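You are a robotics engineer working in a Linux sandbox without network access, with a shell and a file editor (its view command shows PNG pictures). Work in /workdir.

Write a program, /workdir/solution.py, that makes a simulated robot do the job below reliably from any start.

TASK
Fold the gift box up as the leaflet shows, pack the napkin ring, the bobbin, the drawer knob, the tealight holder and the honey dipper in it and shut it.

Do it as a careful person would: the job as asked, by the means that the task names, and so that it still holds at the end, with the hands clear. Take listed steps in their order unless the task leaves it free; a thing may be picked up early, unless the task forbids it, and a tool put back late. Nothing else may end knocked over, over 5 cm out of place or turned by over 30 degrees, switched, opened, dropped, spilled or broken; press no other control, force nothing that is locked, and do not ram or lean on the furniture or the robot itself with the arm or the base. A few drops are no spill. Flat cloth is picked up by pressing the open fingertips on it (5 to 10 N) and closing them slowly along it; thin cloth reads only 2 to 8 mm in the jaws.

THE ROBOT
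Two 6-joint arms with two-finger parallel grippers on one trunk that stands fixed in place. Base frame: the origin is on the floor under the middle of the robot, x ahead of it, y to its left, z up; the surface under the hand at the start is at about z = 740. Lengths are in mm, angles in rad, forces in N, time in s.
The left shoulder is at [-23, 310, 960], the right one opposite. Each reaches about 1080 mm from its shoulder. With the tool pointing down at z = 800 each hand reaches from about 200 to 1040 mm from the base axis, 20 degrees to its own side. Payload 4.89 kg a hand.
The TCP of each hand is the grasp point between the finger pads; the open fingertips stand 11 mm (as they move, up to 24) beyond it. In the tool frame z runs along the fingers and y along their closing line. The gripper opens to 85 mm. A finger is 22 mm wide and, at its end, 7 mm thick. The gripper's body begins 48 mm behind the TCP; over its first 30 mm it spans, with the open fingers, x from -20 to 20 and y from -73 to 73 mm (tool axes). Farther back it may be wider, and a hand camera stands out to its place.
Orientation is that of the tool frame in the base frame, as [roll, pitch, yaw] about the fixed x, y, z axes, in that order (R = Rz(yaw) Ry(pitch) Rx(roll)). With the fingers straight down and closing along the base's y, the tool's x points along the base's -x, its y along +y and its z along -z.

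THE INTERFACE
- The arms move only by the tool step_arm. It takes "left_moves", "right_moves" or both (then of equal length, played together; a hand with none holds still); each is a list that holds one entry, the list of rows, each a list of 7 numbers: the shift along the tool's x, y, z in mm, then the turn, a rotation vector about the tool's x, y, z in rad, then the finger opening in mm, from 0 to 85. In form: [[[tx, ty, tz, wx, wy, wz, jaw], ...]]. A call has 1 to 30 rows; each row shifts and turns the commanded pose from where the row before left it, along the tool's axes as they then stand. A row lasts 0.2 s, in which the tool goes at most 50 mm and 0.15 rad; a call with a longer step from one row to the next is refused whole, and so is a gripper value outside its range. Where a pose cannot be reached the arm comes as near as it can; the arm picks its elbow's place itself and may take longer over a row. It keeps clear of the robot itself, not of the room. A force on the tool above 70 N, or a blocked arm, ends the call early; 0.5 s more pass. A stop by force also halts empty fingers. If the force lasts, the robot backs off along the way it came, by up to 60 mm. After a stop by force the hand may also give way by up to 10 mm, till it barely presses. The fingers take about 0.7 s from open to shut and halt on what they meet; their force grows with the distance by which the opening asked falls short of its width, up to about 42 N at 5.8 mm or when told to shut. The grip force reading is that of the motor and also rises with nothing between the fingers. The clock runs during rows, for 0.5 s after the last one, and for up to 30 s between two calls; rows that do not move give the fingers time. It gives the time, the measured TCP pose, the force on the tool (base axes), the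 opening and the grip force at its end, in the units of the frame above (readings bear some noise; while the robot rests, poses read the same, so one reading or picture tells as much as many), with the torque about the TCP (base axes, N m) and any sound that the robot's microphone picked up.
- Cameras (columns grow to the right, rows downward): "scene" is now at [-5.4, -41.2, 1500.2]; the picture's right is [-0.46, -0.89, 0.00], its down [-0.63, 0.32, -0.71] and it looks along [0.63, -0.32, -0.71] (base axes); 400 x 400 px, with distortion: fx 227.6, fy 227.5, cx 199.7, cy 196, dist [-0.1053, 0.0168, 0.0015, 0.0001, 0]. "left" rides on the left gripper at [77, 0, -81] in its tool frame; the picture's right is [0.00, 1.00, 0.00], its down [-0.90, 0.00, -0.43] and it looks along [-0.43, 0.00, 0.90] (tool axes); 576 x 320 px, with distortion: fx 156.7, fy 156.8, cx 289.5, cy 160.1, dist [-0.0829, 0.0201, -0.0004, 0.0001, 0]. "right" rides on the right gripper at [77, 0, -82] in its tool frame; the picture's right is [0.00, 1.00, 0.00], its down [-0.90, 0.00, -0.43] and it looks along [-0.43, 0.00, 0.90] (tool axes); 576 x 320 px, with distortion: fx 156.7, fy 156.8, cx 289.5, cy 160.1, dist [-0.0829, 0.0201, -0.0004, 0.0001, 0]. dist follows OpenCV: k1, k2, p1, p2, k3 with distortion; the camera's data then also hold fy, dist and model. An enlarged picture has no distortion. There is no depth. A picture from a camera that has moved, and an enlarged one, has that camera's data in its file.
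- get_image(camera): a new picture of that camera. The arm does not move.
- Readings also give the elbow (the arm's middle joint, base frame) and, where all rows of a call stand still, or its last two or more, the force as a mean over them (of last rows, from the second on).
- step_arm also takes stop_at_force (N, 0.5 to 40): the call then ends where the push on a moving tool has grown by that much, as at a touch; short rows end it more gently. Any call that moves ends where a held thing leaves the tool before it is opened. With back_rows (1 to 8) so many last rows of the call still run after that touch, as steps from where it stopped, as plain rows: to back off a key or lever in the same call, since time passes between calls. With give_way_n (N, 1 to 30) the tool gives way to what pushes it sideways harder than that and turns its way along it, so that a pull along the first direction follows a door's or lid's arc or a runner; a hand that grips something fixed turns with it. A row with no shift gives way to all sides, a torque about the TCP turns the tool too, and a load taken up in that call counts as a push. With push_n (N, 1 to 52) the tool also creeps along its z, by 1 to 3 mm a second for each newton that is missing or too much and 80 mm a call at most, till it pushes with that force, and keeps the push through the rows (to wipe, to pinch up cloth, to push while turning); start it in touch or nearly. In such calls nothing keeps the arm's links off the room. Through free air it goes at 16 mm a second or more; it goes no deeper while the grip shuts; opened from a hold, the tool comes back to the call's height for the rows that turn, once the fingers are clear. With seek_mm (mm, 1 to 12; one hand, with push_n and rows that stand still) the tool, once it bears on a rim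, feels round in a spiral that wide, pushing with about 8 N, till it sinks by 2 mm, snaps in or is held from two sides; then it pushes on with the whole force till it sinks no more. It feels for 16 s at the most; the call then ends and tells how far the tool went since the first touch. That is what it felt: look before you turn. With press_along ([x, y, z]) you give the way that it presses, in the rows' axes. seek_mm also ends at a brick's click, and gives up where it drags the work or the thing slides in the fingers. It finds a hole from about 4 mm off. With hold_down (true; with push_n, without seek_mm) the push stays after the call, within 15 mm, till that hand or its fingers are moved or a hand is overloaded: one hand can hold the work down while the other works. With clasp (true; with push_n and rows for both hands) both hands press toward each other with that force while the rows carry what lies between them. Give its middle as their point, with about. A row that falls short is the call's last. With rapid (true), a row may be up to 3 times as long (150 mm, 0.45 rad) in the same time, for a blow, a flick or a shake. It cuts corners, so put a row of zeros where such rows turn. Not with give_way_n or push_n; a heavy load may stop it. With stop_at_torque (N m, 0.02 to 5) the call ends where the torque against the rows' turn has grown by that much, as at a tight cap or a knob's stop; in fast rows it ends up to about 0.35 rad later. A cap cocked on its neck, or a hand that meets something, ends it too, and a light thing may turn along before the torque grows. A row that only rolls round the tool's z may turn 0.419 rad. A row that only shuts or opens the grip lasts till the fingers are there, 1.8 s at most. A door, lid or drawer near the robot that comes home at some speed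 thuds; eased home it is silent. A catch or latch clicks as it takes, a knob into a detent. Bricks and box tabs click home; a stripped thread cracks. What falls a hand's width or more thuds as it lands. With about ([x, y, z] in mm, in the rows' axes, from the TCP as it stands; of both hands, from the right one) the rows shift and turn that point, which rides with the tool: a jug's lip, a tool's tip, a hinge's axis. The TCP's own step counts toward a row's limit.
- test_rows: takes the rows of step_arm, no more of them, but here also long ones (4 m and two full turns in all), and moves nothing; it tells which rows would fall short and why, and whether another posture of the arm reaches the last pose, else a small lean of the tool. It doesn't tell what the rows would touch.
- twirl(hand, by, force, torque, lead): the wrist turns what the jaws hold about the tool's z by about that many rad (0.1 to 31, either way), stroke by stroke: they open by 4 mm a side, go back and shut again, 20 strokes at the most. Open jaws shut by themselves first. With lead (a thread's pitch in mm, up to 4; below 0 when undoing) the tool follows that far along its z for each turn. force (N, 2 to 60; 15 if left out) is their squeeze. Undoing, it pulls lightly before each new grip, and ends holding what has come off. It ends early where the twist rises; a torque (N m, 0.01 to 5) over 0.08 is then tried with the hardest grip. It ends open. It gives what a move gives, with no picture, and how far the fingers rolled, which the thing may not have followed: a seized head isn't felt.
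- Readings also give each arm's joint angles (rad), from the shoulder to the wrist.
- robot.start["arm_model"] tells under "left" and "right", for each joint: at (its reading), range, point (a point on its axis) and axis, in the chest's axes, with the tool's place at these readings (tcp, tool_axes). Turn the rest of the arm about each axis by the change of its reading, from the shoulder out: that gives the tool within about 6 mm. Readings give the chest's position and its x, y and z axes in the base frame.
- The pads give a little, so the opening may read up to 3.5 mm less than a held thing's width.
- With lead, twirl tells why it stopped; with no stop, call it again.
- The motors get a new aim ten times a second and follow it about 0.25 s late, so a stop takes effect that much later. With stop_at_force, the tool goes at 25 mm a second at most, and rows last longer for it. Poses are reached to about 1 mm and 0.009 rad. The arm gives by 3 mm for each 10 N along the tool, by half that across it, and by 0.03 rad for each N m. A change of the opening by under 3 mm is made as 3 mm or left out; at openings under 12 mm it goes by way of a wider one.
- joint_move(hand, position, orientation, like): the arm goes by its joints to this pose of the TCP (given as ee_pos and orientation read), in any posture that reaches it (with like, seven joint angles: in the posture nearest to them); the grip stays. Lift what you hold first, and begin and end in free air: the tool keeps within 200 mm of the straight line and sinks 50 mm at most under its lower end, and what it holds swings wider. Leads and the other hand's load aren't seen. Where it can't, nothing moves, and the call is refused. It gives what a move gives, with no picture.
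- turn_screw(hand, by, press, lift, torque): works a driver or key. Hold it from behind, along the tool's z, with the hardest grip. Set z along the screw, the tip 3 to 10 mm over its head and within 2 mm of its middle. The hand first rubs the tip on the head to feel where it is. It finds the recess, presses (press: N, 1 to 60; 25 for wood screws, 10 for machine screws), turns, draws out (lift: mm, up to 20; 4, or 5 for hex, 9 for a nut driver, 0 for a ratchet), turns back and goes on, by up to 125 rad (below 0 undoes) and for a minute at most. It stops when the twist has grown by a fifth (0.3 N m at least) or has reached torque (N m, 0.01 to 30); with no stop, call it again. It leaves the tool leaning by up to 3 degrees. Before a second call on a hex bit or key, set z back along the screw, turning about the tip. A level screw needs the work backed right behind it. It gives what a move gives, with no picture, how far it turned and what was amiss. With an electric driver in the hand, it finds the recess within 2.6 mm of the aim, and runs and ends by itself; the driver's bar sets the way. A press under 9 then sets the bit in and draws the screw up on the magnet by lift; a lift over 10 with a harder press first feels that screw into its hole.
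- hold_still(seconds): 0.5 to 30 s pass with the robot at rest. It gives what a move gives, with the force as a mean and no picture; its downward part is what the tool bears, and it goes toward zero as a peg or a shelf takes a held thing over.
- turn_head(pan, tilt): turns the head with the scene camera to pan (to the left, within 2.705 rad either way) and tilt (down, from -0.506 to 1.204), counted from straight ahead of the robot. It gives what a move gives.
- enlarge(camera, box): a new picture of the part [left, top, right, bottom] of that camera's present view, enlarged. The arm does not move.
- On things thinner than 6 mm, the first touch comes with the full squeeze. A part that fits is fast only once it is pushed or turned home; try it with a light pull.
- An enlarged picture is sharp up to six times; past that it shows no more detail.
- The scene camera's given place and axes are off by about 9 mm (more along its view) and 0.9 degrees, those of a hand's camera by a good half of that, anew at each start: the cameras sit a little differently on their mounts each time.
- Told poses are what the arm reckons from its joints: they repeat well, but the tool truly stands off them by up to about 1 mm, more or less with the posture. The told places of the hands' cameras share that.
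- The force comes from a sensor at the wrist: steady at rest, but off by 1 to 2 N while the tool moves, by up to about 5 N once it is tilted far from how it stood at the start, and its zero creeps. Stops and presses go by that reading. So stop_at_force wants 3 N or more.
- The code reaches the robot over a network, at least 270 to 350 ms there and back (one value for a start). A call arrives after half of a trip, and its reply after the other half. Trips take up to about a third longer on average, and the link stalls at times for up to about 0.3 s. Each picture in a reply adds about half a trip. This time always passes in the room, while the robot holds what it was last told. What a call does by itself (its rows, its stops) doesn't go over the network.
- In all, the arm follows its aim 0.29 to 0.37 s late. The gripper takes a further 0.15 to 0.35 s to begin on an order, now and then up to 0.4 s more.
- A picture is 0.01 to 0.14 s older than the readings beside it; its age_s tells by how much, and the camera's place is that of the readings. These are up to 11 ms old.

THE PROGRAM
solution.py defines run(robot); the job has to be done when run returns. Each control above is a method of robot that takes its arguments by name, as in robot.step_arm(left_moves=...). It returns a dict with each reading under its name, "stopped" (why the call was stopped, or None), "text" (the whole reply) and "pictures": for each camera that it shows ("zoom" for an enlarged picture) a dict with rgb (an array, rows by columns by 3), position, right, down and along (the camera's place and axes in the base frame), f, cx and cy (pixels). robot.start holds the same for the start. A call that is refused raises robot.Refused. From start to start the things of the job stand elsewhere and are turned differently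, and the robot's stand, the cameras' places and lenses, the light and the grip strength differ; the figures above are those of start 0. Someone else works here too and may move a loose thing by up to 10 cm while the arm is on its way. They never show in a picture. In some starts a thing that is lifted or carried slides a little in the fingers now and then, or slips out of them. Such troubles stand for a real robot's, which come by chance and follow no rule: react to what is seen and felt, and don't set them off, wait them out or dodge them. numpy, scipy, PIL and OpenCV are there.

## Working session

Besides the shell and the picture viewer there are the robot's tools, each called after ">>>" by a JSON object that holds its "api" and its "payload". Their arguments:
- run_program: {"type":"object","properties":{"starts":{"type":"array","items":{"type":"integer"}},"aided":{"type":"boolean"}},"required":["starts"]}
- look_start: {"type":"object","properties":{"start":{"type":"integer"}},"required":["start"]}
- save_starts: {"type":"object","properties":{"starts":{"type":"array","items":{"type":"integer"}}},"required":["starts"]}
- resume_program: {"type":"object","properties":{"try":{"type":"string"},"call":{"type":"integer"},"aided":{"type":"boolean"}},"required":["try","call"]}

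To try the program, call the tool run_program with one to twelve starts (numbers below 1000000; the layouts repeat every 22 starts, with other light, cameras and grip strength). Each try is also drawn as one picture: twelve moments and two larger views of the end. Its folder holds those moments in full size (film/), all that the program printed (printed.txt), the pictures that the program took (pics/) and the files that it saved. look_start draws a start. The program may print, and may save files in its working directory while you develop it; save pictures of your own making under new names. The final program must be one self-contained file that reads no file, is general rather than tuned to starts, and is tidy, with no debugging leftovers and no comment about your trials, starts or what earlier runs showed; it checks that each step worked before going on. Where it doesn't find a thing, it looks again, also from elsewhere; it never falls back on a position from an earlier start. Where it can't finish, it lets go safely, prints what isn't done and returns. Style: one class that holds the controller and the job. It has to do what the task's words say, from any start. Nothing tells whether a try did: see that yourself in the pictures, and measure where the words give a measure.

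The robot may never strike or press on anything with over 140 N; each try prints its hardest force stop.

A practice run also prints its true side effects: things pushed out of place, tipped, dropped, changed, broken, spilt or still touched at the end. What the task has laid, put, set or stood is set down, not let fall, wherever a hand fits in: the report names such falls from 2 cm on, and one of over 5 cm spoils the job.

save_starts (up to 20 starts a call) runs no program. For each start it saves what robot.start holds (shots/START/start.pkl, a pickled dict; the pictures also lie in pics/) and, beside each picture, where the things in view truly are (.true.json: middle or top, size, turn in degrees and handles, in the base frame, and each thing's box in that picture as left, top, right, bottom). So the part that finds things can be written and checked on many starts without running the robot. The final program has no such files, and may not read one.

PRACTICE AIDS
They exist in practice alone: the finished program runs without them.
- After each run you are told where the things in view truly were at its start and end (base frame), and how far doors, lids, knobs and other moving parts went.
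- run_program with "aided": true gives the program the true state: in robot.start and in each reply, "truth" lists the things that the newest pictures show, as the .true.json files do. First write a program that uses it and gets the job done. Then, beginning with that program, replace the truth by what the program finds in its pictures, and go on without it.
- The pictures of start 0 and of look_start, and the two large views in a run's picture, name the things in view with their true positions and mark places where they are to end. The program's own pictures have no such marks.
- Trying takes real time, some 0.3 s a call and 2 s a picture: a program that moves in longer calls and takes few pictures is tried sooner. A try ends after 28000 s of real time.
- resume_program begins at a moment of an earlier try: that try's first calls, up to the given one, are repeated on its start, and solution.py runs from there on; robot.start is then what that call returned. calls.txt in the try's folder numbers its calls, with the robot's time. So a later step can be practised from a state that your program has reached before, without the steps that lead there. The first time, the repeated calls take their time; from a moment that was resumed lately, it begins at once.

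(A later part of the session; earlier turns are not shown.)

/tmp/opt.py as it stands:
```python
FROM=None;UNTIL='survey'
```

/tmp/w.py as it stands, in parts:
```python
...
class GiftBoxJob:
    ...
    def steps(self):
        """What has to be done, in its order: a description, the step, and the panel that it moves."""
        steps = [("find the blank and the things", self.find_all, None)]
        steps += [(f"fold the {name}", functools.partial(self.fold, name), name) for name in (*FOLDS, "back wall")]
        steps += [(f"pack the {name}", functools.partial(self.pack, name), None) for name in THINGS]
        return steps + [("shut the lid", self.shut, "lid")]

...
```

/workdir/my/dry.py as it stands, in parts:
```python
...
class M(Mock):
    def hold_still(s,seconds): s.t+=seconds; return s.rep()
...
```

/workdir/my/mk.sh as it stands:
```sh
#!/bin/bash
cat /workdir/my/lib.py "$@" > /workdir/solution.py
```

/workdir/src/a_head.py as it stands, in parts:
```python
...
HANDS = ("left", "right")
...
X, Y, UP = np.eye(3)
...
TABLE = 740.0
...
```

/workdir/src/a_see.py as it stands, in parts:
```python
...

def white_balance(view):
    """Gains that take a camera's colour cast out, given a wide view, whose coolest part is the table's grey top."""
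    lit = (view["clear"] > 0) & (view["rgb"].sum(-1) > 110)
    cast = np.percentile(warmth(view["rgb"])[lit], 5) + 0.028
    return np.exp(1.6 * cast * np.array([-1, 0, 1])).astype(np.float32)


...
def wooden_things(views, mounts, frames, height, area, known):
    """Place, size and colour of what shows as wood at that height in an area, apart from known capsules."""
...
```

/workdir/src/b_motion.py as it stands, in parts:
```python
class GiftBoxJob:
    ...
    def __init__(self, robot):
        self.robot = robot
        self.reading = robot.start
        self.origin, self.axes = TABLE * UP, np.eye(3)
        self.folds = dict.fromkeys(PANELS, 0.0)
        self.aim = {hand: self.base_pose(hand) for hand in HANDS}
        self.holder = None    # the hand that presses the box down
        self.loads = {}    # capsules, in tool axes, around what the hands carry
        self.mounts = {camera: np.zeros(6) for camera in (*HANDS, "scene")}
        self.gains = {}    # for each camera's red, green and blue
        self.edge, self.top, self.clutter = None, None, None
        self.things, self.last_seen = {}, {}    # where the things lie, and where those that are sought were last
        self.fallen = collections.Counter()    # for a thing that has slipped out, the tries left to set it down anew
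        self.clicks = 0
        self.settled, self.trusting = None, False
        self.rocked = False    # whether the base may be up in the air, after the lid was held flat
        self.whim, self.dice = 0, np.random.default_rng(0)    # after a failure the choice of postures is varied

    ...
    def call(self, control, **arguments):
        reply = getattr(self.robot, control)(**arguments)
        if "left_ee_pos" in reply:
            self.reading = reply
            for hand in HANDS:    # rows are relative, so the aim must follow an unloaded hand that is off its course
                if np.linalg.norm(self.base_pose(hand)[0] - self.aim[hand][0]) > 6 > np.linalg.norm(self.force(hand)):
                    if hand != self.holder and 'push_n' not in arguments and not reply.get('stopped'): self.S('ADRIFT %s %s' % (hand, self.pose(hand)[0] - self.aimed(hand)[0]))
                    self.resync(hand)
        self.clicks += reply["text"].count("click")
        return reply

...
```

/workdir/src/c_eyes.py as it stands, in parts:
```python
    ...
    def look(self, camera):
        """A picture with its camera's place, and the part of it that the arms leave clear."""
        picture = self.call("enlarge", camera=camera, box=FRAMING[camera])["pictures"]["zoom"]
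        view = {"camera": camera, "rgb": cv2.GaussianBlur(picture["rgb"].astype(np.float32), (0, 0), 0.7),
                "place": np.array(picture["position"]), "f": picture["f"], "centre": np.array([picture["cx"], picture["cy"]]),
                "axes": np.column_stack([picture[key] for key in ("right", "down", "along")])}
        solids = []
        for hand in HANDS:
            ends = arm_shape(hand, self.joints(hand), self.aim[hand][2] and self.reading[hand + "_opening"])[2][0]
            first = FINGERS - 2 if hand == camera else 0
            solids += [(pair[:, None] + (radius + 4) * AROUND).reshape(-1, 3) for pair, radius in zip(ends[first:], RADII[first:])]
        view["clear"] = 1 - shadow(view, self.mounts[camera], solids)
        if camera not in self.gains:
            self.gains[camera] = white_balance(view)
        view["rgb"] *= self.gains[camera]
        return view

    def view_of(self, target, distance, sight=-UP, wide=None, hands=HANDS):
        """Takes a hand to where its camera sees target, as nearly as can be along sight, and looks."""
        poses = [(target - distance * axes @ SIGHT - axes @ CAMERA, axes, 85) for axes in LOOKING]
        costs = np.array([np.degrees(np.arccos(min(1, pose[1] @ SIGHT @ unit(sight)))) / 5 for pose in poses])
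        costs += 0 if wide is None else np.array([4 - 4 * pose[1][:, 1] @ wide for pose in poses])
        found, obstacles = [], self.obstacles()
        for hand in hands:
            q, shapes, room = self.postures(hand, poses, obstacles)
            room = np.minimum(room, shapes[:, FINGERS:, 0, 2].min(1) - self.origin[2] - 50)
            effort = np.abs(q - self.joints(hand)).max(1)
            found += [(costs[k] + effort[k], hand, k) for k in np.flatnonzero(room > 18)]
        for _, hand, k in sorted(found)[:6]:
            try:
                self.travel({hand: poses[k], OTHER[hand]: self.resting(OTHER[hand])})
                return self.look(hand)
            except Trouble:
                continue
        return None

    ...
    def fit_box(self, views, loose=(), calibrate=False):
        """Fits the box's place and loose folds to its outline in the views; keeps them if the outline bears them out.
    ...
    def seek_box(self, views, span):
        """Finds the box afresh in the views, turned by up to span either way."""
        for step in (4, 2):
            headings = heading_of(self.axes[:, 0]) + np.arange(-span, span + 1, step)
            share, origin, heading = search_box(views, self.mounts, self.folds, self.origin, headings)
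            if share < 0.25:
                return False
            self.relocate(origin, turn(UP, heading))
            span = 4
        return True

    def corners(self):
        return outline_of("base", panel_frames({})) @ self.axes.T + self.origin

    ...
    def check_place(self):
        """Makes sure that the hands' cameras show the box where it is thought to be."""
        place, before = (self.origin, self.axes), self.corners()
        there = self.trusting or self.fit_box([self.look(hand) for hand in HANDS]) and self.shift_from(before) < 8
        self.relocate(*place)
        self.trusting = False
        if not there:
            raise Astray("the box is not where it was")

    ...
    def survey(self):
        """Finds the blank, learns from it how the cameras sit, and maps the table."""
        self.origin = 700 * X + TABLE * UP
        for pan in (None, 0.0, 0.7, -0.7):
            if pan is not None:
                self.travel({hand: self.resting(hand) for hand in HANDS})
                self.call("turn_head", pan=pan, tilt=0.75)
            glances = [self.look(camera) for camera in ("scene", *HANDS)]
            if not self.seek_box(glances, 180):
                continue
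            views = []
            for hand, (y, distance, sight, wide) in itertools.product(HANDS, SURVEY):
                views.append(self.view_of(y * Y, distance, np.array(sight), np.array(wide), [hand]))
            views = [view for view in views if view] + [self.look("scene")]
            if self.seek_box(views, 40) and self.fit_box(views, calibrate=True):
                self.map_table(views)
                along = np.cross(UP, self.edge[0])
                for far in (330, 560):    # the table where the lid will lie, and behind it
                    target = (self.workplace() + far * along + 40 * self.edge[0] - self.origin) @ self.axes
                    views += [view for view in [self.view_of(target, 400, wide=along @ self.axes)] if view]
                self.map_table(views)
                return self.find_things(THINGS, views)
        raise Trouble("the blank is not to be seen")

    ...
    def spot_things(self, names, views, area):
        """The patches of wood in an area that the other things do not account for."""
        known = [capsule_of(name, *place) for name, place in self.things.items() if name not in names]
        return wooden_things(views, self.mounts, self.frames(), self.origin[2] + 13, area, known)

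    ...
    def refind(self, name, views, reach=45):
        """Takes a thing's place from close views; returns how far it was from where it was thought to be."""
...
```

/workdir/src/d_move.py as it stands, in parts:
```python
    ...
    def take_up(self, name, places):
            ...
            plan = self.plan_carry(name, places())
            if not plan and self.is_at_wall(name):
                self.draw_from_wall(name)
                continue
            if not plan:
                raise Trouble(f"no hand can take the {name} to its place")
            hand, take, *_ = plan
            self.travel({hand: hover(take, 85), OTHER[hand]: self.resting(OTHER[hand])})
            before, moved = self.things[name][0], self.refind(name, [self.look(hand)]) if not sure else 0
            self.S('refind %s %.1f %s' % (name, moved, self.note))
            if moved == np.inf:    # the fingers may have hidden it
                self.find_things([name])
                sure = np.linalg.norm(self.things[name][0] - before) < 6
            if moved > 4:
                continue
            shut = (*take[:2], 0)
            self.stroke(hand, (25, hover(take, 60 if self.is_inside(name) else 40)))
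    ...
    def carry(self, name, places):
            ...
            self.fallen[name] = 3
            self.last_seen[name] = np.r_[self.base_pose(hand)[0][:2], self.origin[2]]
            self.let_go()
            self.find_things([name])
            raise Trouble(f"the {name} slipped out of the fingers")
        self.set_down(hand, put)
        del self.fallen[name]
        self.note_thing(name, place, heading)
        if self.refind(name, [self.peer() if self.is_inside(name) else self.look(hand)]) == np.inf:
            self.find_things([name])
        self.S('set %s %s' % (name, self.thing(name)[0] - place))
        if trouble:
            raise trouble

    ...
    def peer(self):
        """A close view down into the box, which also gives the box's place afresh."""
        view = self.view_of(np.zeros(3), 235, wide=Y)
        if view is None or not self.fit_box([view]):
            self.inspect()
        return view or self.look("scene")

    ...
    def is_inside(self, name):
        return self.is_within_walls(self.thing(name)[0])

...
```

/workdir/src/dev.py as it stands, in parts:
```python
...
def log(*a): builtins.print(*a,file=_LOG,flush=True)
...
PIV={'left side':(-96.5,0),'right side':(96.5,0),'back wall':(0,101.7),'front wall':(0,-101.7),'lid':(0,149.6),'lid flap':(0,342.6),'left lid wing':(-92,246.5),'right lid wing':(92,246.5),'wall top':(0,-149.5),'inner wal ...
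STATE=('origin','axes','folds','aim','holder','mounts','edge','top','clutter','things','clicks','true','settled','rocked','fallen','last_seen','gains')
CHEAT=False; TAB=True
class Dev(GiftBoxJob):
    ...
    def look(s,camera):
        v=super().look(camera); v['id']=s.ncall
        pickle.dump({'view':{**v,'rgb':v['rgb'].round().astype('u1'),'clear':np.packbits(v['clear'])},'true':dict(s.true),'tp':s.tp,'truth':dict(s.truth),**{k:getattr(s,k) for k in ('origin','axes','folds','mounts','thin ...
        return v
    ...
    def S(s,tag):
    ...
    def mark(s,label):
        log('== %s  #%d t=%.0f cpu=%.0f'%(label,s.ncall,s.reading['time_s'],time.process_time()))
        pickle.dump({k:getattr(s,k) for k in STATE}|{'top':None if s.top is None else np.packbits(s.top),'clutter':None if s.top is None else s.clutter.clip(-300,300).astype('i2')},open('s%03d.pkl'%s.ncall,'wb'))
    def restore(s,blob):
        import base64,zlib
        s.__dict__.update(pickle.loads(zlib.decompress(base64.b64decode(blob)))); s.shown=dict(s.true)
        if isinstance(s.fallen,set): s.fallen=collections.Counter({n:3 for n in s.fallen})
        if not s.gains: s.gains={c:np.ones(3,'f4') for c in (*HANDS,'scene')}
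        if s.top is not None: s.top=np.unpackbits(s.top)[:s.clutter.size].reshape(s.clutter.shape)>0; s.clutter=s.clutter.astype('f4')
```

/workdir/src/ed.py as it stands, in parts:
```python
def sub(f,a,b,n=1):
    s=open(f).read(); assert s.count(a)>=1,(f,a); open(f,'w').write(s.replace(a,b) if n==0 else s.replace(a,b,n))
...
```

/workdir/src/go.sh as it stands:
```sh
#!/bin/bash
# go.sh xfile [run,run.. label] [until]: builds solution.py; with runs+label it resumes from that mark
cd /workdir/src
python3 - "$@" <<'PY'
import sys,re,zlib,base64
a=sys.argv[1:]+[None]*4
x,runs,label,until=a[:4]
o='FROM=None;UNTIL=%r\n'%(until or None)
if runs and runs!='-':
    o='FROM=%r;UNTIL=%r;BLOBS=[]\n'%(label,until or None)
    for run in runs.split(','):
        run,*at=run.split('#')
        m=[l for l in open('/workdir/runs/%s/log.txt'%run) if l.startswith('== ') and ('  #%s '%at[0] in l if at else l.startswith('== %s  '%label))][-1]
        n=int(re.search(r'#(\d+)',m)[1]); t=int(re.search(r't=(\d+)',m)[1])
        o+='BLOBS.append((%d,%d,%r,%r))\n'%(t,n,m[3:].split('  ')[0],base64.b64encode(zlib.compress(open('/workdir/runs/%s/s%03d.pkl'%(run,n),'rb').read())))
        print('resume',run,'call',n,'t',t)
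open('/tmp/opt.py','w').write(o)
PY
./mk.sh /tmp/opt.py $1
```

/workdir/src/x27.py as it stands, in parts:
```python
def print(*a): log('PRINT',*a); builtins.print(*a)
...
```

```bash
cd /workdir/src; cat e_job.py; sed -n 80,345p b_motion.py
```

```text
    # ----- the job -----

    def find_all(self):
        self.survey()
        return True

    def fold(self, name):
        """Makes one of the folds, unless it is made; returns whether the panel stands as it should."""
        top, dwell, least = FOLDS[name]
        angle = self.slope if name == "back wall" else lambda: self.folds[name]
        if angle() < least:
            if name == "back wall" and not self.free_wings():
                self.settled = None
            self.keep_in_place()
            self.clear_way()
            if name == "front wall":
                self.fold_front_wall()
            elif name == "back wall":
                self.raise_lid(top, dwell)
            elif "ear" in name:
                self.fold_ear(name, top)
            else:
                self.fold_panel(name, top, dwell)
        return angle() >= least

    def shut(self):
        """Shuts the box once all the things are seen in it; returns whether it is shut."""
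        if self.folds["lid"] < 30:
            view = self.peer()
            for name in THINGS:
                if name not in self.things or self.refind(name, [view]) == np.inf:
                    self.find_things([name])
            if not all([self.pack(name) for name in THINGS]):
                return False
            self.inspect()
            if not self.fold("back wall"):
                return False
        if self.folds["back wall"] + self.folds["lid"] < 174:
            self.clear_way()
            self.shut_lid()
        return self.folds["back wall"] + self.folds["lid"] >= 174

    def release(self):
        """Sets down what a hand holds, opens the fingers that are on the card and lifts both hands off the box."""
        for hand in HANDS:
            self.resync(hand)
            if self.is_holding(hand):
                self.stroke(hand, (5, shifted(self.aimed(hand), (20 - self.pose(hand)[0][2]) * UP)), stop_at_force=4)
            if self.reading[hand + "_opening"] > 1.5:
                self.play({hand: [(*self.aimed(hand)[:2], min(85, self.reading[hand + "_opening"] + 45))] * 5})
        self.let_go()

    def achieve(self, step, panel=None):
        """Repeats a step until it has worked; after trouble it lets go and looks at the box and the panel afresh."""
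        trouble = None
        for tries in range(7):
            try:
                if trouble:
                    self.release()
                if trouble and self.edge:
                    before = self.corners()
                    self.inspect({panel: self.folds[panel]} if panel else {}, crease_of(panel)[0][1] if panel else 0)
                    self.trusting = isinstance(trouble, Astray) and self.shift_from(before) < 4
                    if tries in (2, 4) and not self.trusting:
                        self.place_blank()
                trouble, self.whim = None, 2.5 * tries
                if step():
                    return True
                self.S('NOT YET')
            except (Trouble, ValueError, self.robot.Refused) as error:
                trouble = error
                print(f"Trying again: {error}.")
        return False

    def steps(self):
        """What has to be done, in its order: a description, the step, and the panel that it moves."""
        steps = [("find the blank and the things", self.find_all, None)]
        steps += [(f"fold the {name}", functools.partial(self.fold, name), name) for name in (*FOLDS, "back wall")]
        steps += [(f"pack the {name}", functools.partial(self.pack, name), None) for name in THINGS]
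        return steps + [("shut the lid", self.shut, "lid")]

    def run(self):
        steps = self.steps()
        while steps and self.achieve(*steps[0][1:]):
            steps.pop(0)
        try:
            self.release()
            self.travel({hand: self.resting(hand) for hand in HANDS})
        except (Trouble, self.robot.Refused) as error:
            print(f"The hands stay where they are: {error}.")
        print("Not done: " + "; ".join(step[0] for step in steps) if steps else "The box is folded, packed and shut.")
                for pose in map(self.to_base, path[first:first + 30]):
                    place, axes, _ = self.aim[hand]
                    twist = Rotation.from_matrix(axes.T @ pose[1]).as_rotvec()
                    rows.append([float(v) for v in (*(pose[0] - place) @ axes, *twist, pose[2])])
                    self.aim[hand] = pose
                moves[hand + "_moves"] = [rows]
            reply = self.call("step_arm", **moves, **options)
            stop = reply["stopped"] or ""
            short = re.search(r"row (\d+): [^;]*; short by ([\d.]+) mm and ([\d.]+) rad", reply["text"])
            if not stop and not short:
                first += 30
                continue
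            for hand in paths:
                self.resync(hand)
            if "passed its limit" in stop or "blocked" in stop:
                raise Trouble("a hand ran into something")
            if short and (float(short[2]) > 15 or float(short[3]) > 0.12):
                raise OutOfReach("a hand could not reach its place")
            if "left the tool" in stop and not options.get("rapid"):
                first += int(re.search(r"row (\d+)", stop)[1]) - 1
            elif short and "force" not in stop:
                first = 1 + min(range(first + int(short[1]) - 1, min(first + 30, length)),
                                key=lambda k: sum(np.linalg.norm(path[k][0] - self.pose(hand)[0]) for hand, path in paths.items()))
            else:
                return stop
            for hand, path in paths.items():
                lead = between(self.aimed(hand), path[first:first + 1], 12)[:-1]
                if lead:
                    self.play({hand: lead})
        return None

    def stroke(self, hand, *legs, **options):
        """Moves a hand along legs, each the longest row and then the poses to go through."""
        path = [self.aimed(hand)]
        for step, *poses in legs:
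            path += between(path[-1], poses, step)
        return self.play({hand: path[1:]}, **options)

    # ----- keeping clear -----

    def slope(self):
        """The angle at which the open lid stands, seen from the back wall's crease."""
        return self.folds["back wall"] + 0.75 * self.folds["lid"]

    def lid_held_flat(self):
        """The folds while a hand presses the lid to the table, which rocks the base up."""
        return {"base": self.slope(), "back wall": self.slope(), "lid": 0}

    def obstacles(self, *states, without=None):
        """Capsules around the things and along raised panels' edges, as they stand or in other states of the folds."""
        ends = [np.zeros((2, 3))]
        for state in states or [{}] + [self.lid_held_flat()] * self.rocked:
            frames = panel_frames({**self.folds, **state})
            for name in PANELS:
                corners = outline_of(name, frames)
                if corners[:, 2].max() > 8:
                    corners = corners @ self.axes.T + self.origin
                    ends += list(np.stack([corners, np.roll(corners, 1, 0)], 1))
                    if name == "lid":
                        ends += [corners[[0, 2]], corners[[1, 3]]]
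        capsules = [(edge, 2) for edge in np.unique(np.round(ends), axis=0)]
        capsules += [capsule_of(name, *place) for name, place in self.things.items() if name != without]
        return np.array([c[0] for c in capsules]), np.array([c[1] for c in capsules])

    def room(self, q, ends, obstacles=None):
        """How far each posture stays from joint stops, the arm itself, its stand, the table and what is on it."""
        high = ends[..., 2] - self.origin[2]
        stand = np.maximum(ends[..., 0] - 160, ends[..., 2] - 797) - RADII[:, None]
        table = high if self.edge is None else np.clip(self.edge[1] - 10 - ends @ self.edge[0], high, high + 25)
        rooms = [400 * np.minimum(q - JOINT_LOW, JOINT_HIGH - q).min(1), 100 * q[:, 2] ** 2 - 3,
                 stand[:, 3:].min((1, 2)), (table - RADII[:, None])[:, :FINGERS - 2].min((1, 2)),
                 gaps(ends[:, 6:11], RADII[6:11], ends[:, [0, 1, 3]], RADII[[0, 1, 3]])]
        if self.clutter is not None:
            away = sample(self.clutter, cell_of(np.nan_to_num(ends)).reshape(len(q), -1, 2), 500).reshape(high.shape)
            apart = np.maximum(0.87 * away + 0.5 * np.maximum(high - 30, 0), high - 330)
            rooms.append((apart - RADII[:, None]).min((1, 2)))
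        if obstacles is not None:
            rooms.append(gaps(ends[:, 1:], RADII[1:], *obstacles))
        return np.nan_to_num(np.min(rooms, 0), nan=-99)

    def postures(self, hand, poses, obstacles=None):
        """Joint angles, shape and room of an arm for each pose."""
        q = self.joints(hand, poses)
        shapes = arm_shape(hand, q, [pose[2] for pose in poses])[2]
        return q, shapes, self.room(q, shapes, obstacles)

    def workable(self, hand, ways, obstacles=None):
        """For each way (a list of poses) that a hand can follow: its index, shapes, room and travel to its start."""
        if not ways:
            return []
        found, now = [], self.joints(hand)[0]
        q, shapes, rooms = self.postures(hand, [pose for way in ways for pose in way], obstacles)
        for index, rows in enumerate(np.split(np.arange(len(q)), np.cumsum([len(way) for way in ways])[:-1])):
            if rooms[rows].min() > 0 and np.abs(np.diff(q[rows], axis=0)).max(initial=0) < 2:
                effort = np.abs(q[rows[0]] - now).max() + self.whim * self.dice.random()
                found.append((index, shapes[rows], rooms[rows].min(), effort))
        return found

    def choose(self, ways, costs):
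        """The hand and the way of working alone that leave the most room for the least cost and travel."""
        scores, obstacles = [], self.obstacles()
        for hand in HANDS:
            clear = {index: room for index, _, room, _ in self.workable(hand, [way[:2] for way in ways], obstacles)}
            scores += [(min(room, clear[index], 24) - effort - costs[index], hand, index)
                       for index, _, room, effort in self.workable(hand, ways) if index in clear]
        if not scores:
            raise Trouble("neither hand can work there")
        return max(scores)[1:]

    def is_free(self, courses, standing, jaws, obstacles, margin=34):
        """Whether the hands can follow these courses at the same time while the rest stand as given."""
        length = max(map(len, courses.values()))
        shapes, least = {}, []
        for hand in HANDS:
            q = np.vstack([standing[hand], *courses.get(hand, [])])
            q = np.column_stack([np.interp(np.arange(0, length + 0.1, 1 / 3), range(len(q)), c) for c in q.T])
            tcp, axes, shapes[hand] = arm_shape(hand, q, jaws[hand])
            if hand in courses:
                rooms = [self.room(q, shapes[hand], obstacles), shapes[hand][:, FINGERS:, 0, 2].min(1) - TABLE - 45]
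                if hand in self.loads:
                    ends, radius = self.loads[hand]
                    ends = tcp[:, None] + ends @ axes.transpose(0, 2, 1)
                    rooms += [ends[..., 2].min(1) - radius - TABLE - 45, gaps(ends[:, None], np.array([radius + 6]), *obstacles)]
                least.append((np.min(rooms, 0), min(14, 0.7 * margin)))
        least.append((gaps(shapes["left"], RADII, shapes["right"], RADII), margin))
        return all(room.min() >= min(wanted, room[0] - 2, room[-1] - 2) for room, wanted in least)

    def route(self, hand, standing, goal, jaws, obstacles, margin):
        """A free course for one hand: straight, by way of one other posture, or backing off at both ends."""
        start = standing[hand]
        middle = (start + goal) / 2
        ways = [[start, goal]]
        detours = [np.array([pan, -back, 0.3 * back, -0.7 * back, 0, 0]) for back in (0.2, 0.45, 0.8) for pan in (0, -0.3, -0.7, 0.3)]
        ways += [[start, np.r_[(middle + detour)[:5], blend[5]], goal] for detour in detours for blend in (middle, start, goal)]
        backs = [np.array([pan, -back, 1.6 * back, 0.6 * back, 0, 0]) for back in (0.15, 0.4) for pan in (0, -0.25)] + detours[:4]
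        ways += [way for back in backs for way in ([start, goal + back, goal], [start, start + back, goal], [start, start + back, goal + back, goal])]
        for way in ways:
            course = joint_course(hand, way)
            if self.is_free({hand: course}, standing, jaws, obstacles, margin):
                return course
        return None

    def resting(self, hand):
        """A pose high on the hand's own side, out of the other hand's way."""
        return self.to_box((np.array([400, -560.0 * SIDE[hand], 1130]), tool_axes(-UP, y=Y), self.aim[hand][2]))

    def travel(self, goals):
        """Takes hands through free air to their goal poses, together where they can."""
        if self.holder in goals:
            self.let_go()
        obstacles = self.obstacles()
        jaws = {hand: max(self.aim[hand][2], goals.get(hand, self.aim[hand])[2]) for hand in HANDS}
        start = {hand: self.joints(hand)[0] for hand in HANDS}
        ends = {hand: self.joints(hand, [pose])[0] for hand, pose in goals.items()}
        if any(np.isnan(q).any() for q in ends.values()):
            raise Trouble("a place is out of reach")
        stages = [{hand: joint_course(hand, [start[hand], q]) for hand, q in ends.items()}]
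        if not self.is_free(stages[0], start, jaws, obstacles) or self.meet({**start, **ends}, jaws):
            orders = [[(hand, ends[hand]) for hand in order] for order in itertools.permutations(ends)]
            for hand in HANDS:
                if hand != self.holder and OTHER[hand] in ends:
                    aside = (hand, self.joints(hand, [self.resting(hand)])[0])
                    orders.append([aside, (OTHER[hand], ends[OTHER[hand]])] + [(hand, ends.get(hand))] * (hand in ends))
            for margin, order in itertools.product((34, 12), orders):
                standing, stages = dict(start), []
                for hand, q in order:
                    course = self.route(hand, standing, q, jaws, obstacles, margin)
                    standing[hand] = q
                    if course is None or self.meet(standing, jaws):
                        break
                    stages.append({hand: course})
                else:
                    break
            else:
                raise Trouble("there is no free way for the arms")
        for stage in stages:
            paths = {}
            for hand, course in stage.items():
                tcp, axes, _ = arm_shape(hand, np.vstack([course, course[-1]]))
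                paths[hand] = [self.to_box((*pose, goals.get(hand, self.aim[hand])[2])) for pose in zip(tcp, axes)]
            stop = self.play(paths, rapid=True)
            if stop:
                raise Trouble("a move was stopped: " + stop)
            for hand in stage:
                if np.linalg.norm(self.base_pose(hand)[0] - self.aim[hand][0]) > 2:
                    self.S('TRAVELOFF %s %s' % (hand, self.pose(hand)[0] - self.aimed(hand)[0]))
                    self.resync(hand)

    @staticmethod
    def meet(standing, jaws):
        left, right = (arm_shape(hand, standing[hand], jaws[hand])[2] for hand in HANDS)
        return gaps(left, RADII, right, RADII)[0] < 0

    # ----- one hand holds, the other works -----

    def clear_of(self, pose):
        """The pose lifted clear of the box's walls and, beyond them, of the sloping lid."""
        return hover(pose, 85 + np.clip(contact(pose)[1] - 101.7, 0, 280) * sin(min(self.slope(), 40)))

    def let_go(self):
        """Lifts the hands that are down at the box, the holding one last."""
        for hand in sorted(HANDS, key=lambda hand: hand == self.holder):
            if self.clear_of(self.pose(hand))[0][2] > self.pose(hand)[0][2] + 15:
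                self.resync(hand)
                pose = self.aimed(hand)
                lifted = with_lid(hover(pose, 85), self.slope()) if hand == self.holder else self.clear_of(pose)
                with contextlib.suppress(OutOfReach):
                    self.stroke(hand, (30, lifted))
                self.resync(hand)

    def lower(self, hand, *poses):
        """Takes a hand down gently through poses in which it should touch nothing."""
        if self.stroke(hand, (5, *poses), stop_at_force=8):
            raise Trouble("something is in a hand's way")

    def press(self, hand, force):
        """Has a hand press down and go on pressing."""
        along = [float(v) for v in -UP @ self.aim[hand][1]]
        for _ in range(3):
            self.play({hand: [self.aimed(hand)] * 4}, push_n=force, hold_down=True, press_along=along)
            self.resync(hand)
            self.holder = hand
            if self.force(hand)[2] > 0.5 * force - 3:
                return
        raise Trouble("the holding hand found nothing to press on")

    def plan(self, ways, costs, spots, sweeps):
        """Chooses a hand, a way for it to work (a list of poses) and a pose for the other hand to hold the box in."""
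        best, obstacles, wide = (0, None), self.obstacles(*sweeps), RADII + np.maximum(SLACK, 0)
        holds = [touching(np.array([*spot, CARD]), axes) for spot in spots for axes in HOLDING]
        for hand in HANDS:
            works, other = self.workable(hand, ways), OTHER[hand]
            q, shape, room = self.postures(other, holds)
            _, above, room_above = self.postures(other, [with_lid(hover(pose, 85), self.slope()) for pose in holds])
            keep = np.flatnonzero(np.minimum(room, room_above) > 0)
            if not works or not len(keep):
                continue
            room = np.min([room[keep], room_above[keep], gaps(shape[keep], RADII + SLACK, *obstacles), gaps(above[keep], RADII, *self.obstacles())], 0)
            effort = np.abs(q[keep] - self.joints(other)).max(1) + self.whim * self.dice.random(len(keep))
            for index, work, work_room, work_effort in works:
                worth = 100 - effort - work_effort - costs[index]
                hopeful = np.flatnonzero((room > 0) & (worth + np.minimum(room, min(work_room, 24)) > best[0] + 0.5))
                if not len(hopeful):
                    continue
                apart = np.minimum(gaps(shape[keep[hopeful], None], wide, work[None], wide).min(1),
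                                   gaps(above[keep[hopeful]], RADII, work[:1], RADII))
                least = np.minimum(np.minimum(room[hopeful], apart - 6), min(work_room, 24))
                score = np.where(least > 0, worth[hopeful] + least, 0)
                if score.max() > best[0]:
                    best = (score.max(), (hand, index, holds[keep[hopeful[score.argmax()]]]))
                    self.note = least[score.argmax()]
        if best[1] is None:
            raise Trouble("the two hands find no room to work together")
        return best[1]

    def set_up(self, way, options, spots, force, sweeps=(), cost=lambda option: 0):
        """Puts one hand down on the box and the other at the start of way(option); returns that hand and option."""
        ways = [way(option) for option in options]
        hand, index, hold = self.plan(ways, [cost(option) for option in options], spots, sweeps)
        self.travel({hand: ways[index][0], OTHER[hand]: with_lid(hover(hold, 85), self.slope())})
        self.check_place()
        self.rocked = spots is LID_SPOTS
        self.lower(OTHER[hand], *[with_lid(shifted(hold, 5 * UP), angle) for angle in np.linspace(self.slope(), 0, 4)])
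        self.press(OTHER[hand], force)
        self.S('held')
        return hand, options[index]
```

```bash
cd /workdir; ls runs | tail -20; ls runs/*136* | head -40; cat my/vv.py; cat my/sum.sh
```

```text
112_start700081
112_start700100
112_start700114
112_start700118
113_start700020
114_start700020
115_start700020
116_start134
116_start135
116_start136
116_start137
116_start138
116_start139
116_start140
116_start141
116_start142
116_start143
116_start144
116_start145
117_start136
runs/116_start136:
calls.txt
film
film.png
pics
printed.txt
solution.py

runs/117_start136:
calls.txt
film
film.png
log.txt
pics
printed.txt
solution.py
v001.pkl
v002.pkl
v003.pkl
v005.pkl
v007.pkl
v009.pkl
v011.pkl
v013.pkl
v015.pkl
v016.pkl
v019.pkl
v020.pkl
v021.pkl
v023.pkl
v025.pkl
v027.pkl
v029.pkl
v031.pkl
v033.pkl
v034.pkl
v037.pkl
v038.pkl
v039.pkl
v041.pkl
import sys,pickle,numpy as np,cv2
G={}
exec(''.join(open('/workdir/src/'+f).read() for f in ('a_head.py','a_see.py','b_motion.py','c_eyes.py','c_fold.py','d_move.py','e_job.py')),G)
globals().update(G)
def load(run,n):
    d=pickle.load(open('/workdir/runs/%s/v%03d.pkl'%(run,n),'rb')); v=d['view']
    v['rgb']=v['rgb'].astype('f4'); h,w=v['rgb'].shape[:2]; v['clear']=np.unpackbits(v['clear'])[:h*w].reshape(h,w)
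    return d,v
def job(d,true=False):
    s=GiftBoxJob.__new__(GiftBoxJob)
    for k in ('origin','axes','folds','mounts','things'): setattr(s,k,d[k].copy())
    s.S=lambda *a:None
    if true:
        s.folds.update(d['true'])
        if true>1: s.origin=np.r_[d['tp'][0][:2],s.origin[2]]; s.axes=turn(UP,d['tp'][1])
    return s
def draw(v,s,lines=True,reach=6,mask=True):
    im=v['rgb'].copy()
    if mask: im[v['clear']==0]*=0.6
    im=np.ascontiguousarray(im.clip(0,255).astype('u1')[...,::-1]); m=s.mounts[v['camera']]; F=s.frames()
    if lines:
        k,n,e,c=match_outline(v,m,F,reach); pn,pt,_=rim_points(); px=project(v,m,placed(F,pn[k],pt[k]))
        for name in PANELS: cv2.polylines(im,[np.round(project(v,m,outline_of(name,F))).clip(-3000,3000).astype('i4')],True,(255,160,0),1)
        for a,b in zip(px,e): cv2.circle(im,tuple(np.round(b).astype(int)),1,(0,255,0) if np.linalg.norm(a-b)<1.5 else (0,0,255),-1)
    return im
def mont(ims,cols=2,out='/workdir/my/a.png',scale=1):
    h=max(i.shape[0] for i in ims); w=max(i.shape[1] for i in ims)
    ims=[cv2.copyMakeBorder(i,0,h-i.shape[0],0,w-i.shape[1],0) for i in ims]; ims+=[ims[0]*0]*(-len(ims)%cols)
    im=np.vstack([np.hstack(ims[i:i+cols]) for i in range(0,len(ims),cols)])
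    cv2.imwrite(out,cv2.resize(im,None,fx=scale,fy=scale,interpolation=cv2.INTER_AREA))
if __name__=='__main__':
    ims=[]; mode=sys.argv[1]; run=None
    for a in sys.argv[2:]:
        if '_' in a: run=a; continue
        d,v=load(run,int(a)); im=draw(v,job(d,mode.count('t')),'r' not in mode); cv2.putText(im,'%s %s'%(a,v['camera']),(4,14),0,.5,(0,255,255)); ims.append(im)
    mont(ims,2 if len(ims)<5 else 3,scale=1 if len(ims)<5 else .8)
#!/bin/bash
# sum.sh runprefix: digest of each try
for d in /workdir/runs/$1*; do echo "## $(basename $d)"; grep -E '^== |PRINT|WRONG|NOT YET|Traceback|Error|passed its|heard|^final|^stopped|FAILED|left the tool' $d/log.txt | sed -E 's/stops so far: [0-9]+, the hardest at [0-9]+ N//; s/ \(the readings are from.*//; s/; the commanded.*//; s/  +/ /g; s/^== ([a-z ]+) #([0-9]+) t=.*/=\1#\2/' | python3 -c "
import sys
last=None
for l in sys.stdin:
    l=l.rstrip()
    if l.startswith('='): last=l; continue
    if 'click, click' in l or 'fit [' in l and 'FAILED' in l and '$F'=='' : continue
    print((last or '   ')+' '+l[:${W:-170}]); last=None
"; done
```

```bash
cd /workdir; python3 - <<'E'
import cv2,numpy as np,glob
fs=sorted(glob.glob('runs/117_start136/pics/*.png'))
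print([f.split('/')[-1] for f in fs][:30])
ims=[cv2.resize(cv2.imread(f),(480,270)) for f in fs[:12]]
cv2.imwrite('my/a.png',np.vstack([np.hstack(ims[i:i+3]) for i in range(0,12,3)]))
E
grep -n "FRAMING\|SURVEY\|SEARCH" src/a_head.py; cat src/mk.sh; cat src/ed.py; sed -n 1,30p runs/117_start136/log.txt | cut -c1-200
```

```text
['000_left.png', '000_right.png', '000_scene.png', '001_zoom.png', '002_zoom.png', '003_zoom.png', '006_zoom.png', '008_zoom.png', '011_zoom.png', '013_zoom.png', '016_zoom.png', '019_zoom.png', '020_zoom.png', '024_zoom.png', '025_zoom.png', '026_zoom.png', '029_zoom.png', '031_zoom.png', '034_zoom.png', '036_zoom.png', '039_zoom.png', '041_zoom.png', '042_zoom.png', '046_zoom.png', '047_zoom.png', '048_zoom.png', '051_zoom.png', '053_zoom.png', '056_zoom.png', '058_zoom.png']
27:FRAMING = {"left": [60, 0, 516, 253], "right": [60, 0, 516, 253], "scene": [20, 20, 380, 380]}
29:SURVEY = ((90, 400, (0, 0, -1), (0, 1, 0)), (-120, 330, (0, 0, -1), (0, -1, 0)), (100, 230, (0.5, 0, -1), (0, -1, 0)))
31:SEARCH = ((100, -330), (0, 0), (300, -330), (0, -450), (0, 330), (250, 0), (-100, -330))
#!/bin/bash
cd /workdir/src; cat a_head.py a_see.py b_motion.py $(ls c_*.py d_*.py e_*.py 2>/dev/null) dev.py "$@" > /workdir/solution.py; python3 -m py_compile /workdir/solution.py
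def sub(f,a,b,n=1):
    s=open(f).read(); assert s.count(a)>=1,(f,a); open(f,'w').write(s.replace(a,b) if n==0 else s.replace(a,b,n))
def between(f,a,b,new):
    s=open(f).read(); i=s.index(a); j=s.index(b,i) if b else len(s); open(f,'w').write(s[:i]+new+s[j:])
Traceback (most recent call last):
  File "solution.py", line 2060, in run
    s.survey(); s.mark('end'); s.call('get_image',camera='scene'); s.shown={}; s.S('final')
    ~~~~~~~~^^
  File "solution.py", line 1133, in survey
    raise Trouble("the blank is not to be seen")
<run_path>.Trouble: the blank is not to be seen
```

View /workdir/my/a.png

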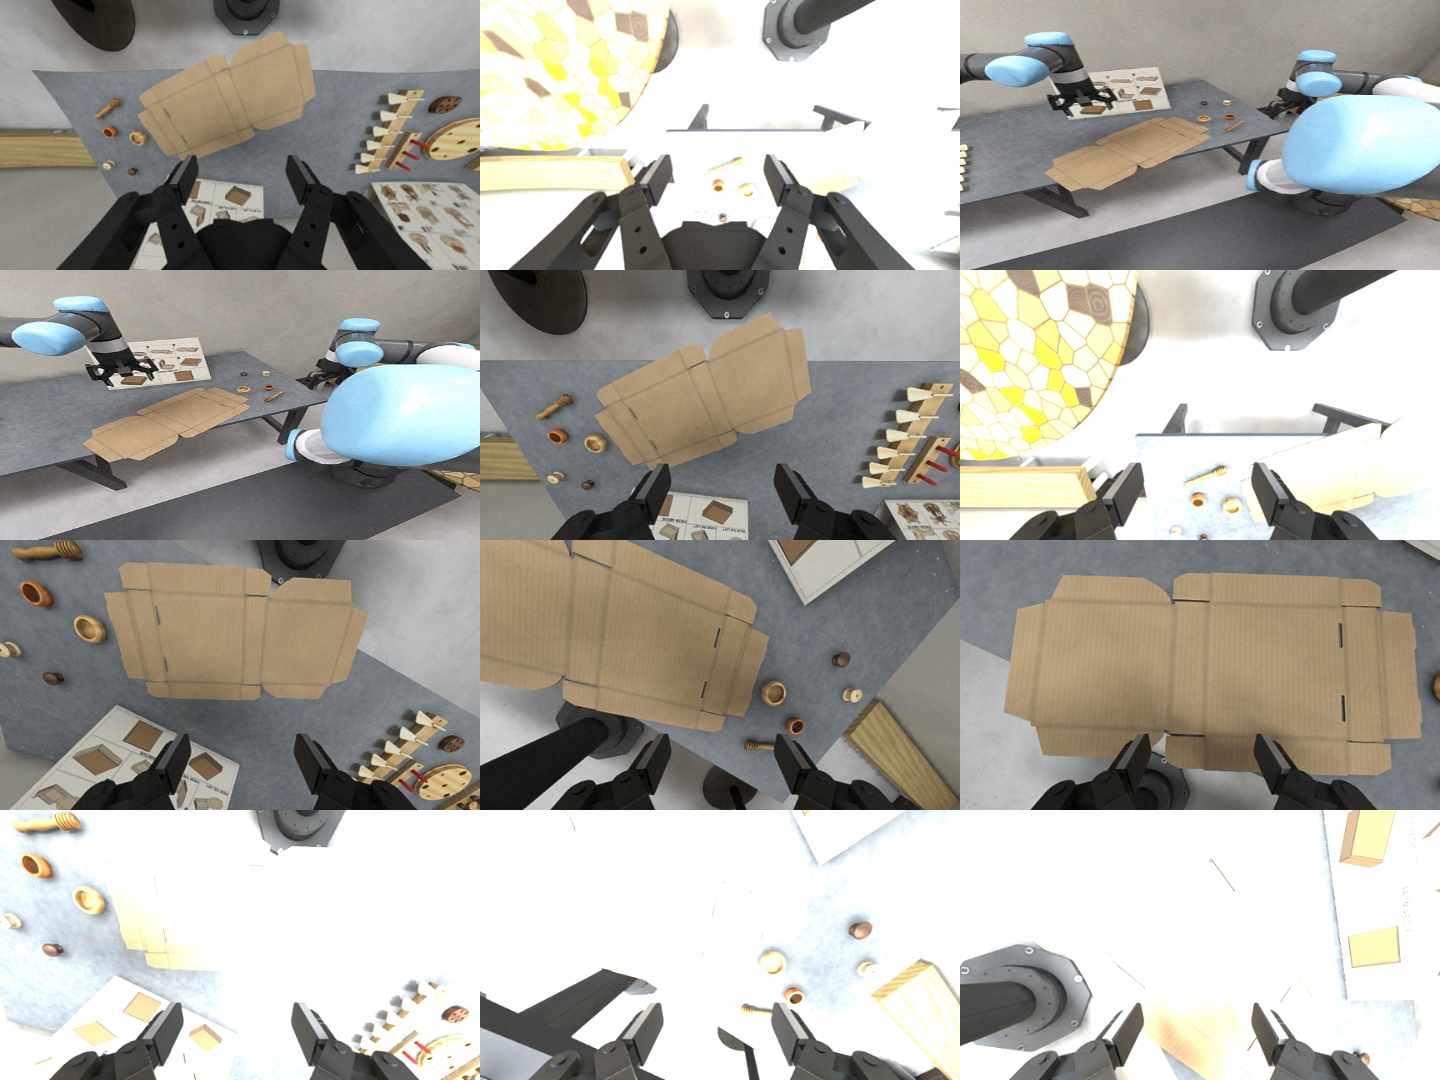

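```bash
cd /workdir; python3 - <<'E'
import cv2,numpy as np,glob
rows=[]
for f in glob.glob('shots/*/pics/000_*.png')+glob.glob('runs/*/pics/000_*.png'):
    im=cv2.imread(f)
    if im is None: continue
    s=f.split('/')[1].split('start')[-1]
    rows.append((round(float((im.max(-1)>250).mean()),3),float(np.median(im)),s,f.split('_')[-1][:-4]))
rows=sorted(set(rows),reverse=True)
print(len(rows)); print(*rows[:25],sep='\n')
rows.sort(key=lambda r:r[1]); print(*rows[:10],sep='\n'); print(*rows[-10:],sep='\n')
E
```

```text
690
(0.72, 254.0, '136', 'right')
(0.111, 175.0, '600015', 'left')
(0.106, 182.0, '700000', 'scene')
(0.085, 156.0, '700037', 'scene')
(0.079, 146.0, '136', 'scene')
(0.07, 163.0, '700062', 'left')
(0.069, 160.0, '103', 'scene')
(0.067, 173.0, '700043', 'right')
(0.067, 146.0, '44', 'scene')
(0.066, 172.0, '700096', 'scene')
(0.066, 149.0, '700022', 'scene')
(0.065, 167.0, '41', 'right')
(0.061, 135.0, '700115', 'scene')
(0.06, 158.0, '3', 'scene')
(0.058, 147.0, '700011', 'scene')
(0.057, 178.0, '101', 'scene')
(0.055, 160.0, '700049', 'right')
(0.055, 148.0, '15', 'scene')
(0.054, 163.0, '700055', 'scene')
(0.053, 173.0, '700100', 'right')
(0.053, 169.0, '31', 'right')
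(0.052, 157.0, '38', 'right')
(0.052, 153.0, '700065', 'scene')
(0.049, 166.0, '700017', 'left')
(0.049, 163.0, '105', 'right')
(0.0, 102.0, '700069', 'right')
(0.0, 106.0, '700044', 'left')
(0.0, 111.0, '700090', 'scene')
(0.0, 112.0, '700112', 'left')
(0.0, 112.0, '700105', 'right')
(0.0, 113.0, '700044', 'right')
(0.0, 115.0, '700083', 'left')
(0.0, 115.0, '700046', 'left')
(0.0, 116.0, '700040', 'left')
(0.0, 116.0, '600015', 'scene')
(0.037, 169.0, '10', 'scene')
(0.038, 170.0, '700097', 'scene')
(0.066, 172.0, '700096', 'scene')
(0.067, 173.0, '700043', 'right')
(0.053, 173.0, '700100', 'right')
(0.111, 175.0, '600015', 'left')
(0.057, 178.0, '101', 'scene')
(0.024, 178.0, '137', 'left')
(0.106, 182.0, '700000', 'scene')
(0.72, 254.0, '136', 'right')
```

```bash
cd /workdir/src; cp c_eyes.py old/c_eyes_117.py; cp d_move.py old/d_move_117.py; cp b_motion.py old/b_motion_117.py; PYTHONPATH=. python3 - <<'E'
from ed import *
sub('b_motion.py','''        self.mounts = {camera: np.zeros(6) for camera in (*HANDS, "scene")}
''','''        self.cameras = [*HANDS, "scene"]    # those that give usable pictures
        self.mounts = {camera: np.zeros(6) for camera in self.cameras}
''')
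sub('c_eyes.py','''    def view_of(self, target,''','''    def looks(self, *cameras):
        return [self.look(camera) for camera in cameras if camera in self.cameras]

    def view_of(self, target,''')
sub('c_eyes.py','''        for hand in hands:
            q, shapes, room = self.postures''','''        for hand in set(hands) & set(self.cameras):
            q, shapes, room = self.postures''')
sub('c_eyes.py','''"""Makes sure that the hands' cameras show the box where it is thought to be."""''','''"""Makes sure that the two nearest cameras show the box where it is thought to be."""''')
sub('c_eyes.py','self.fit_box([self.look(hand) for hand in HANDS])','self.fit_box(self.looks(*self.cameras[:2]))')
sub('c_eyes.py','''        self.origin = 700 * X + TABLE * UP
''','''        self.cameras = [camera for camera in self.cameras if not is_washed_out(self.robot.start["pictures"][camera])]
        self.origin = 700 * X + TABLE * UP
''')
sub('c_eyes.py','''            glances = [self.look(camera) for camera in ("scene", *HANDS)]
            if not self.seek_box(glances, 180):''','''            if not self.seek_box(self.looks("scene", *HANDS), 180):''')
sub('c_eyes.py','''[view for view in views if view] + [self.look("scene")]''','''[view for view in views if view] + self.looks("scene")''')
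sub('c_eyes.py','''        return wooden_things(views,''','''        return views and wooden_things(views,''')
sub('c_eyes.py','''        """Finds the box afresh in the views, turned by up to span either way."""
''','''        """Finds the box afresh in the views, turned by up to span either way."""
        if not views:
            return False
''')
sub('d_move.py','self.refind(name, [self.look(hand)]) if not sure','self.refind(name, self.looks(hand)) if not sure')
sub('d_move.py','''[self.peer() if self.is_inside(name) else self.look(hand)]''','''[self.peer()] if self.is_inside(name) else self.looks(hand)''')
sub('a_see.py','''def white_balance(view):''','''def is_washed_out(picture):
    return (picture["rgb"].max(-1) > 250).mean() > 0.25


def white_balance(view):''')
sub('dev.py',"'last_seen','gains')","'last_seen','gains','cameras')")
sub('dev.py',"v['rgb'].round().astype('u1')","v['rgb'].round().clip(0,255).astype('u1')")
E
cat > x30.py <<'E'
def print(*a): log('PRINT',*a); builtins.print(*a)
def run(robot):
    extra='left_ee_pos' not in robot.start
    if extra: robot.start=robot.hold_still(seconds=0.5)
    s=Dev(robot)
    global FROM
    if FROM: _,n,FROM,blob=min(BLOBS,key=lambda b:abs(b[0]-robot.start['time_s'])); s.restore(blob); s.ncall=n+extra
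    elif not any(is_washed_out(p) for p in robot.start['pictures'].values()):
        bad=('left','right','left','right','scene')[int(abs(robot.start['left_ee_pos'][0])*10)%5]
        robot.start['pictures'][bad]['rgb']=robot.start['pictures'][bad]['rgb']*0+255
        print('washed out:',bad)
    if FROM and s.settled is None: s.settled=s.corners()
    def marked(label,f):
        def g(): s.mark(label); return f()
        return g
    all_=[(d.replace('fold the ','').replace('pack the ','').replace(' the lid','').replace('find the blank and the things','survey'),f,p) for d,f,p in s.steps()]
    L=[a[0] for a in all_]; alias={'front':'front wall'}
    part=[(l,marked(l,f),p) for l,f,p in all_[L.index(alias.get(FROM,FROM)) if FROM else 0:L.index(alias.get(UNTIL,UNTIL))+1 if UNTIL else None]]
    s.steps=lambda: list(part)
    try:
        s.run(); s.mark('end'); s.call('get_image',camera='scene'); s.shown={}; s.S('final')
    except BaseException: log(traceback.format_exc())
E
./go.sh x30.py; grep -n "self.look(" *.py | grep -v "^x\|dev"
```

```text
c_eyes.py:22:        return [self.look(camera) for camera in cameras if camera in self.cameras]
c_eyes.py:38:                return self.look(hand)
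d_move.py:176:        return view or self.look("scene")
```

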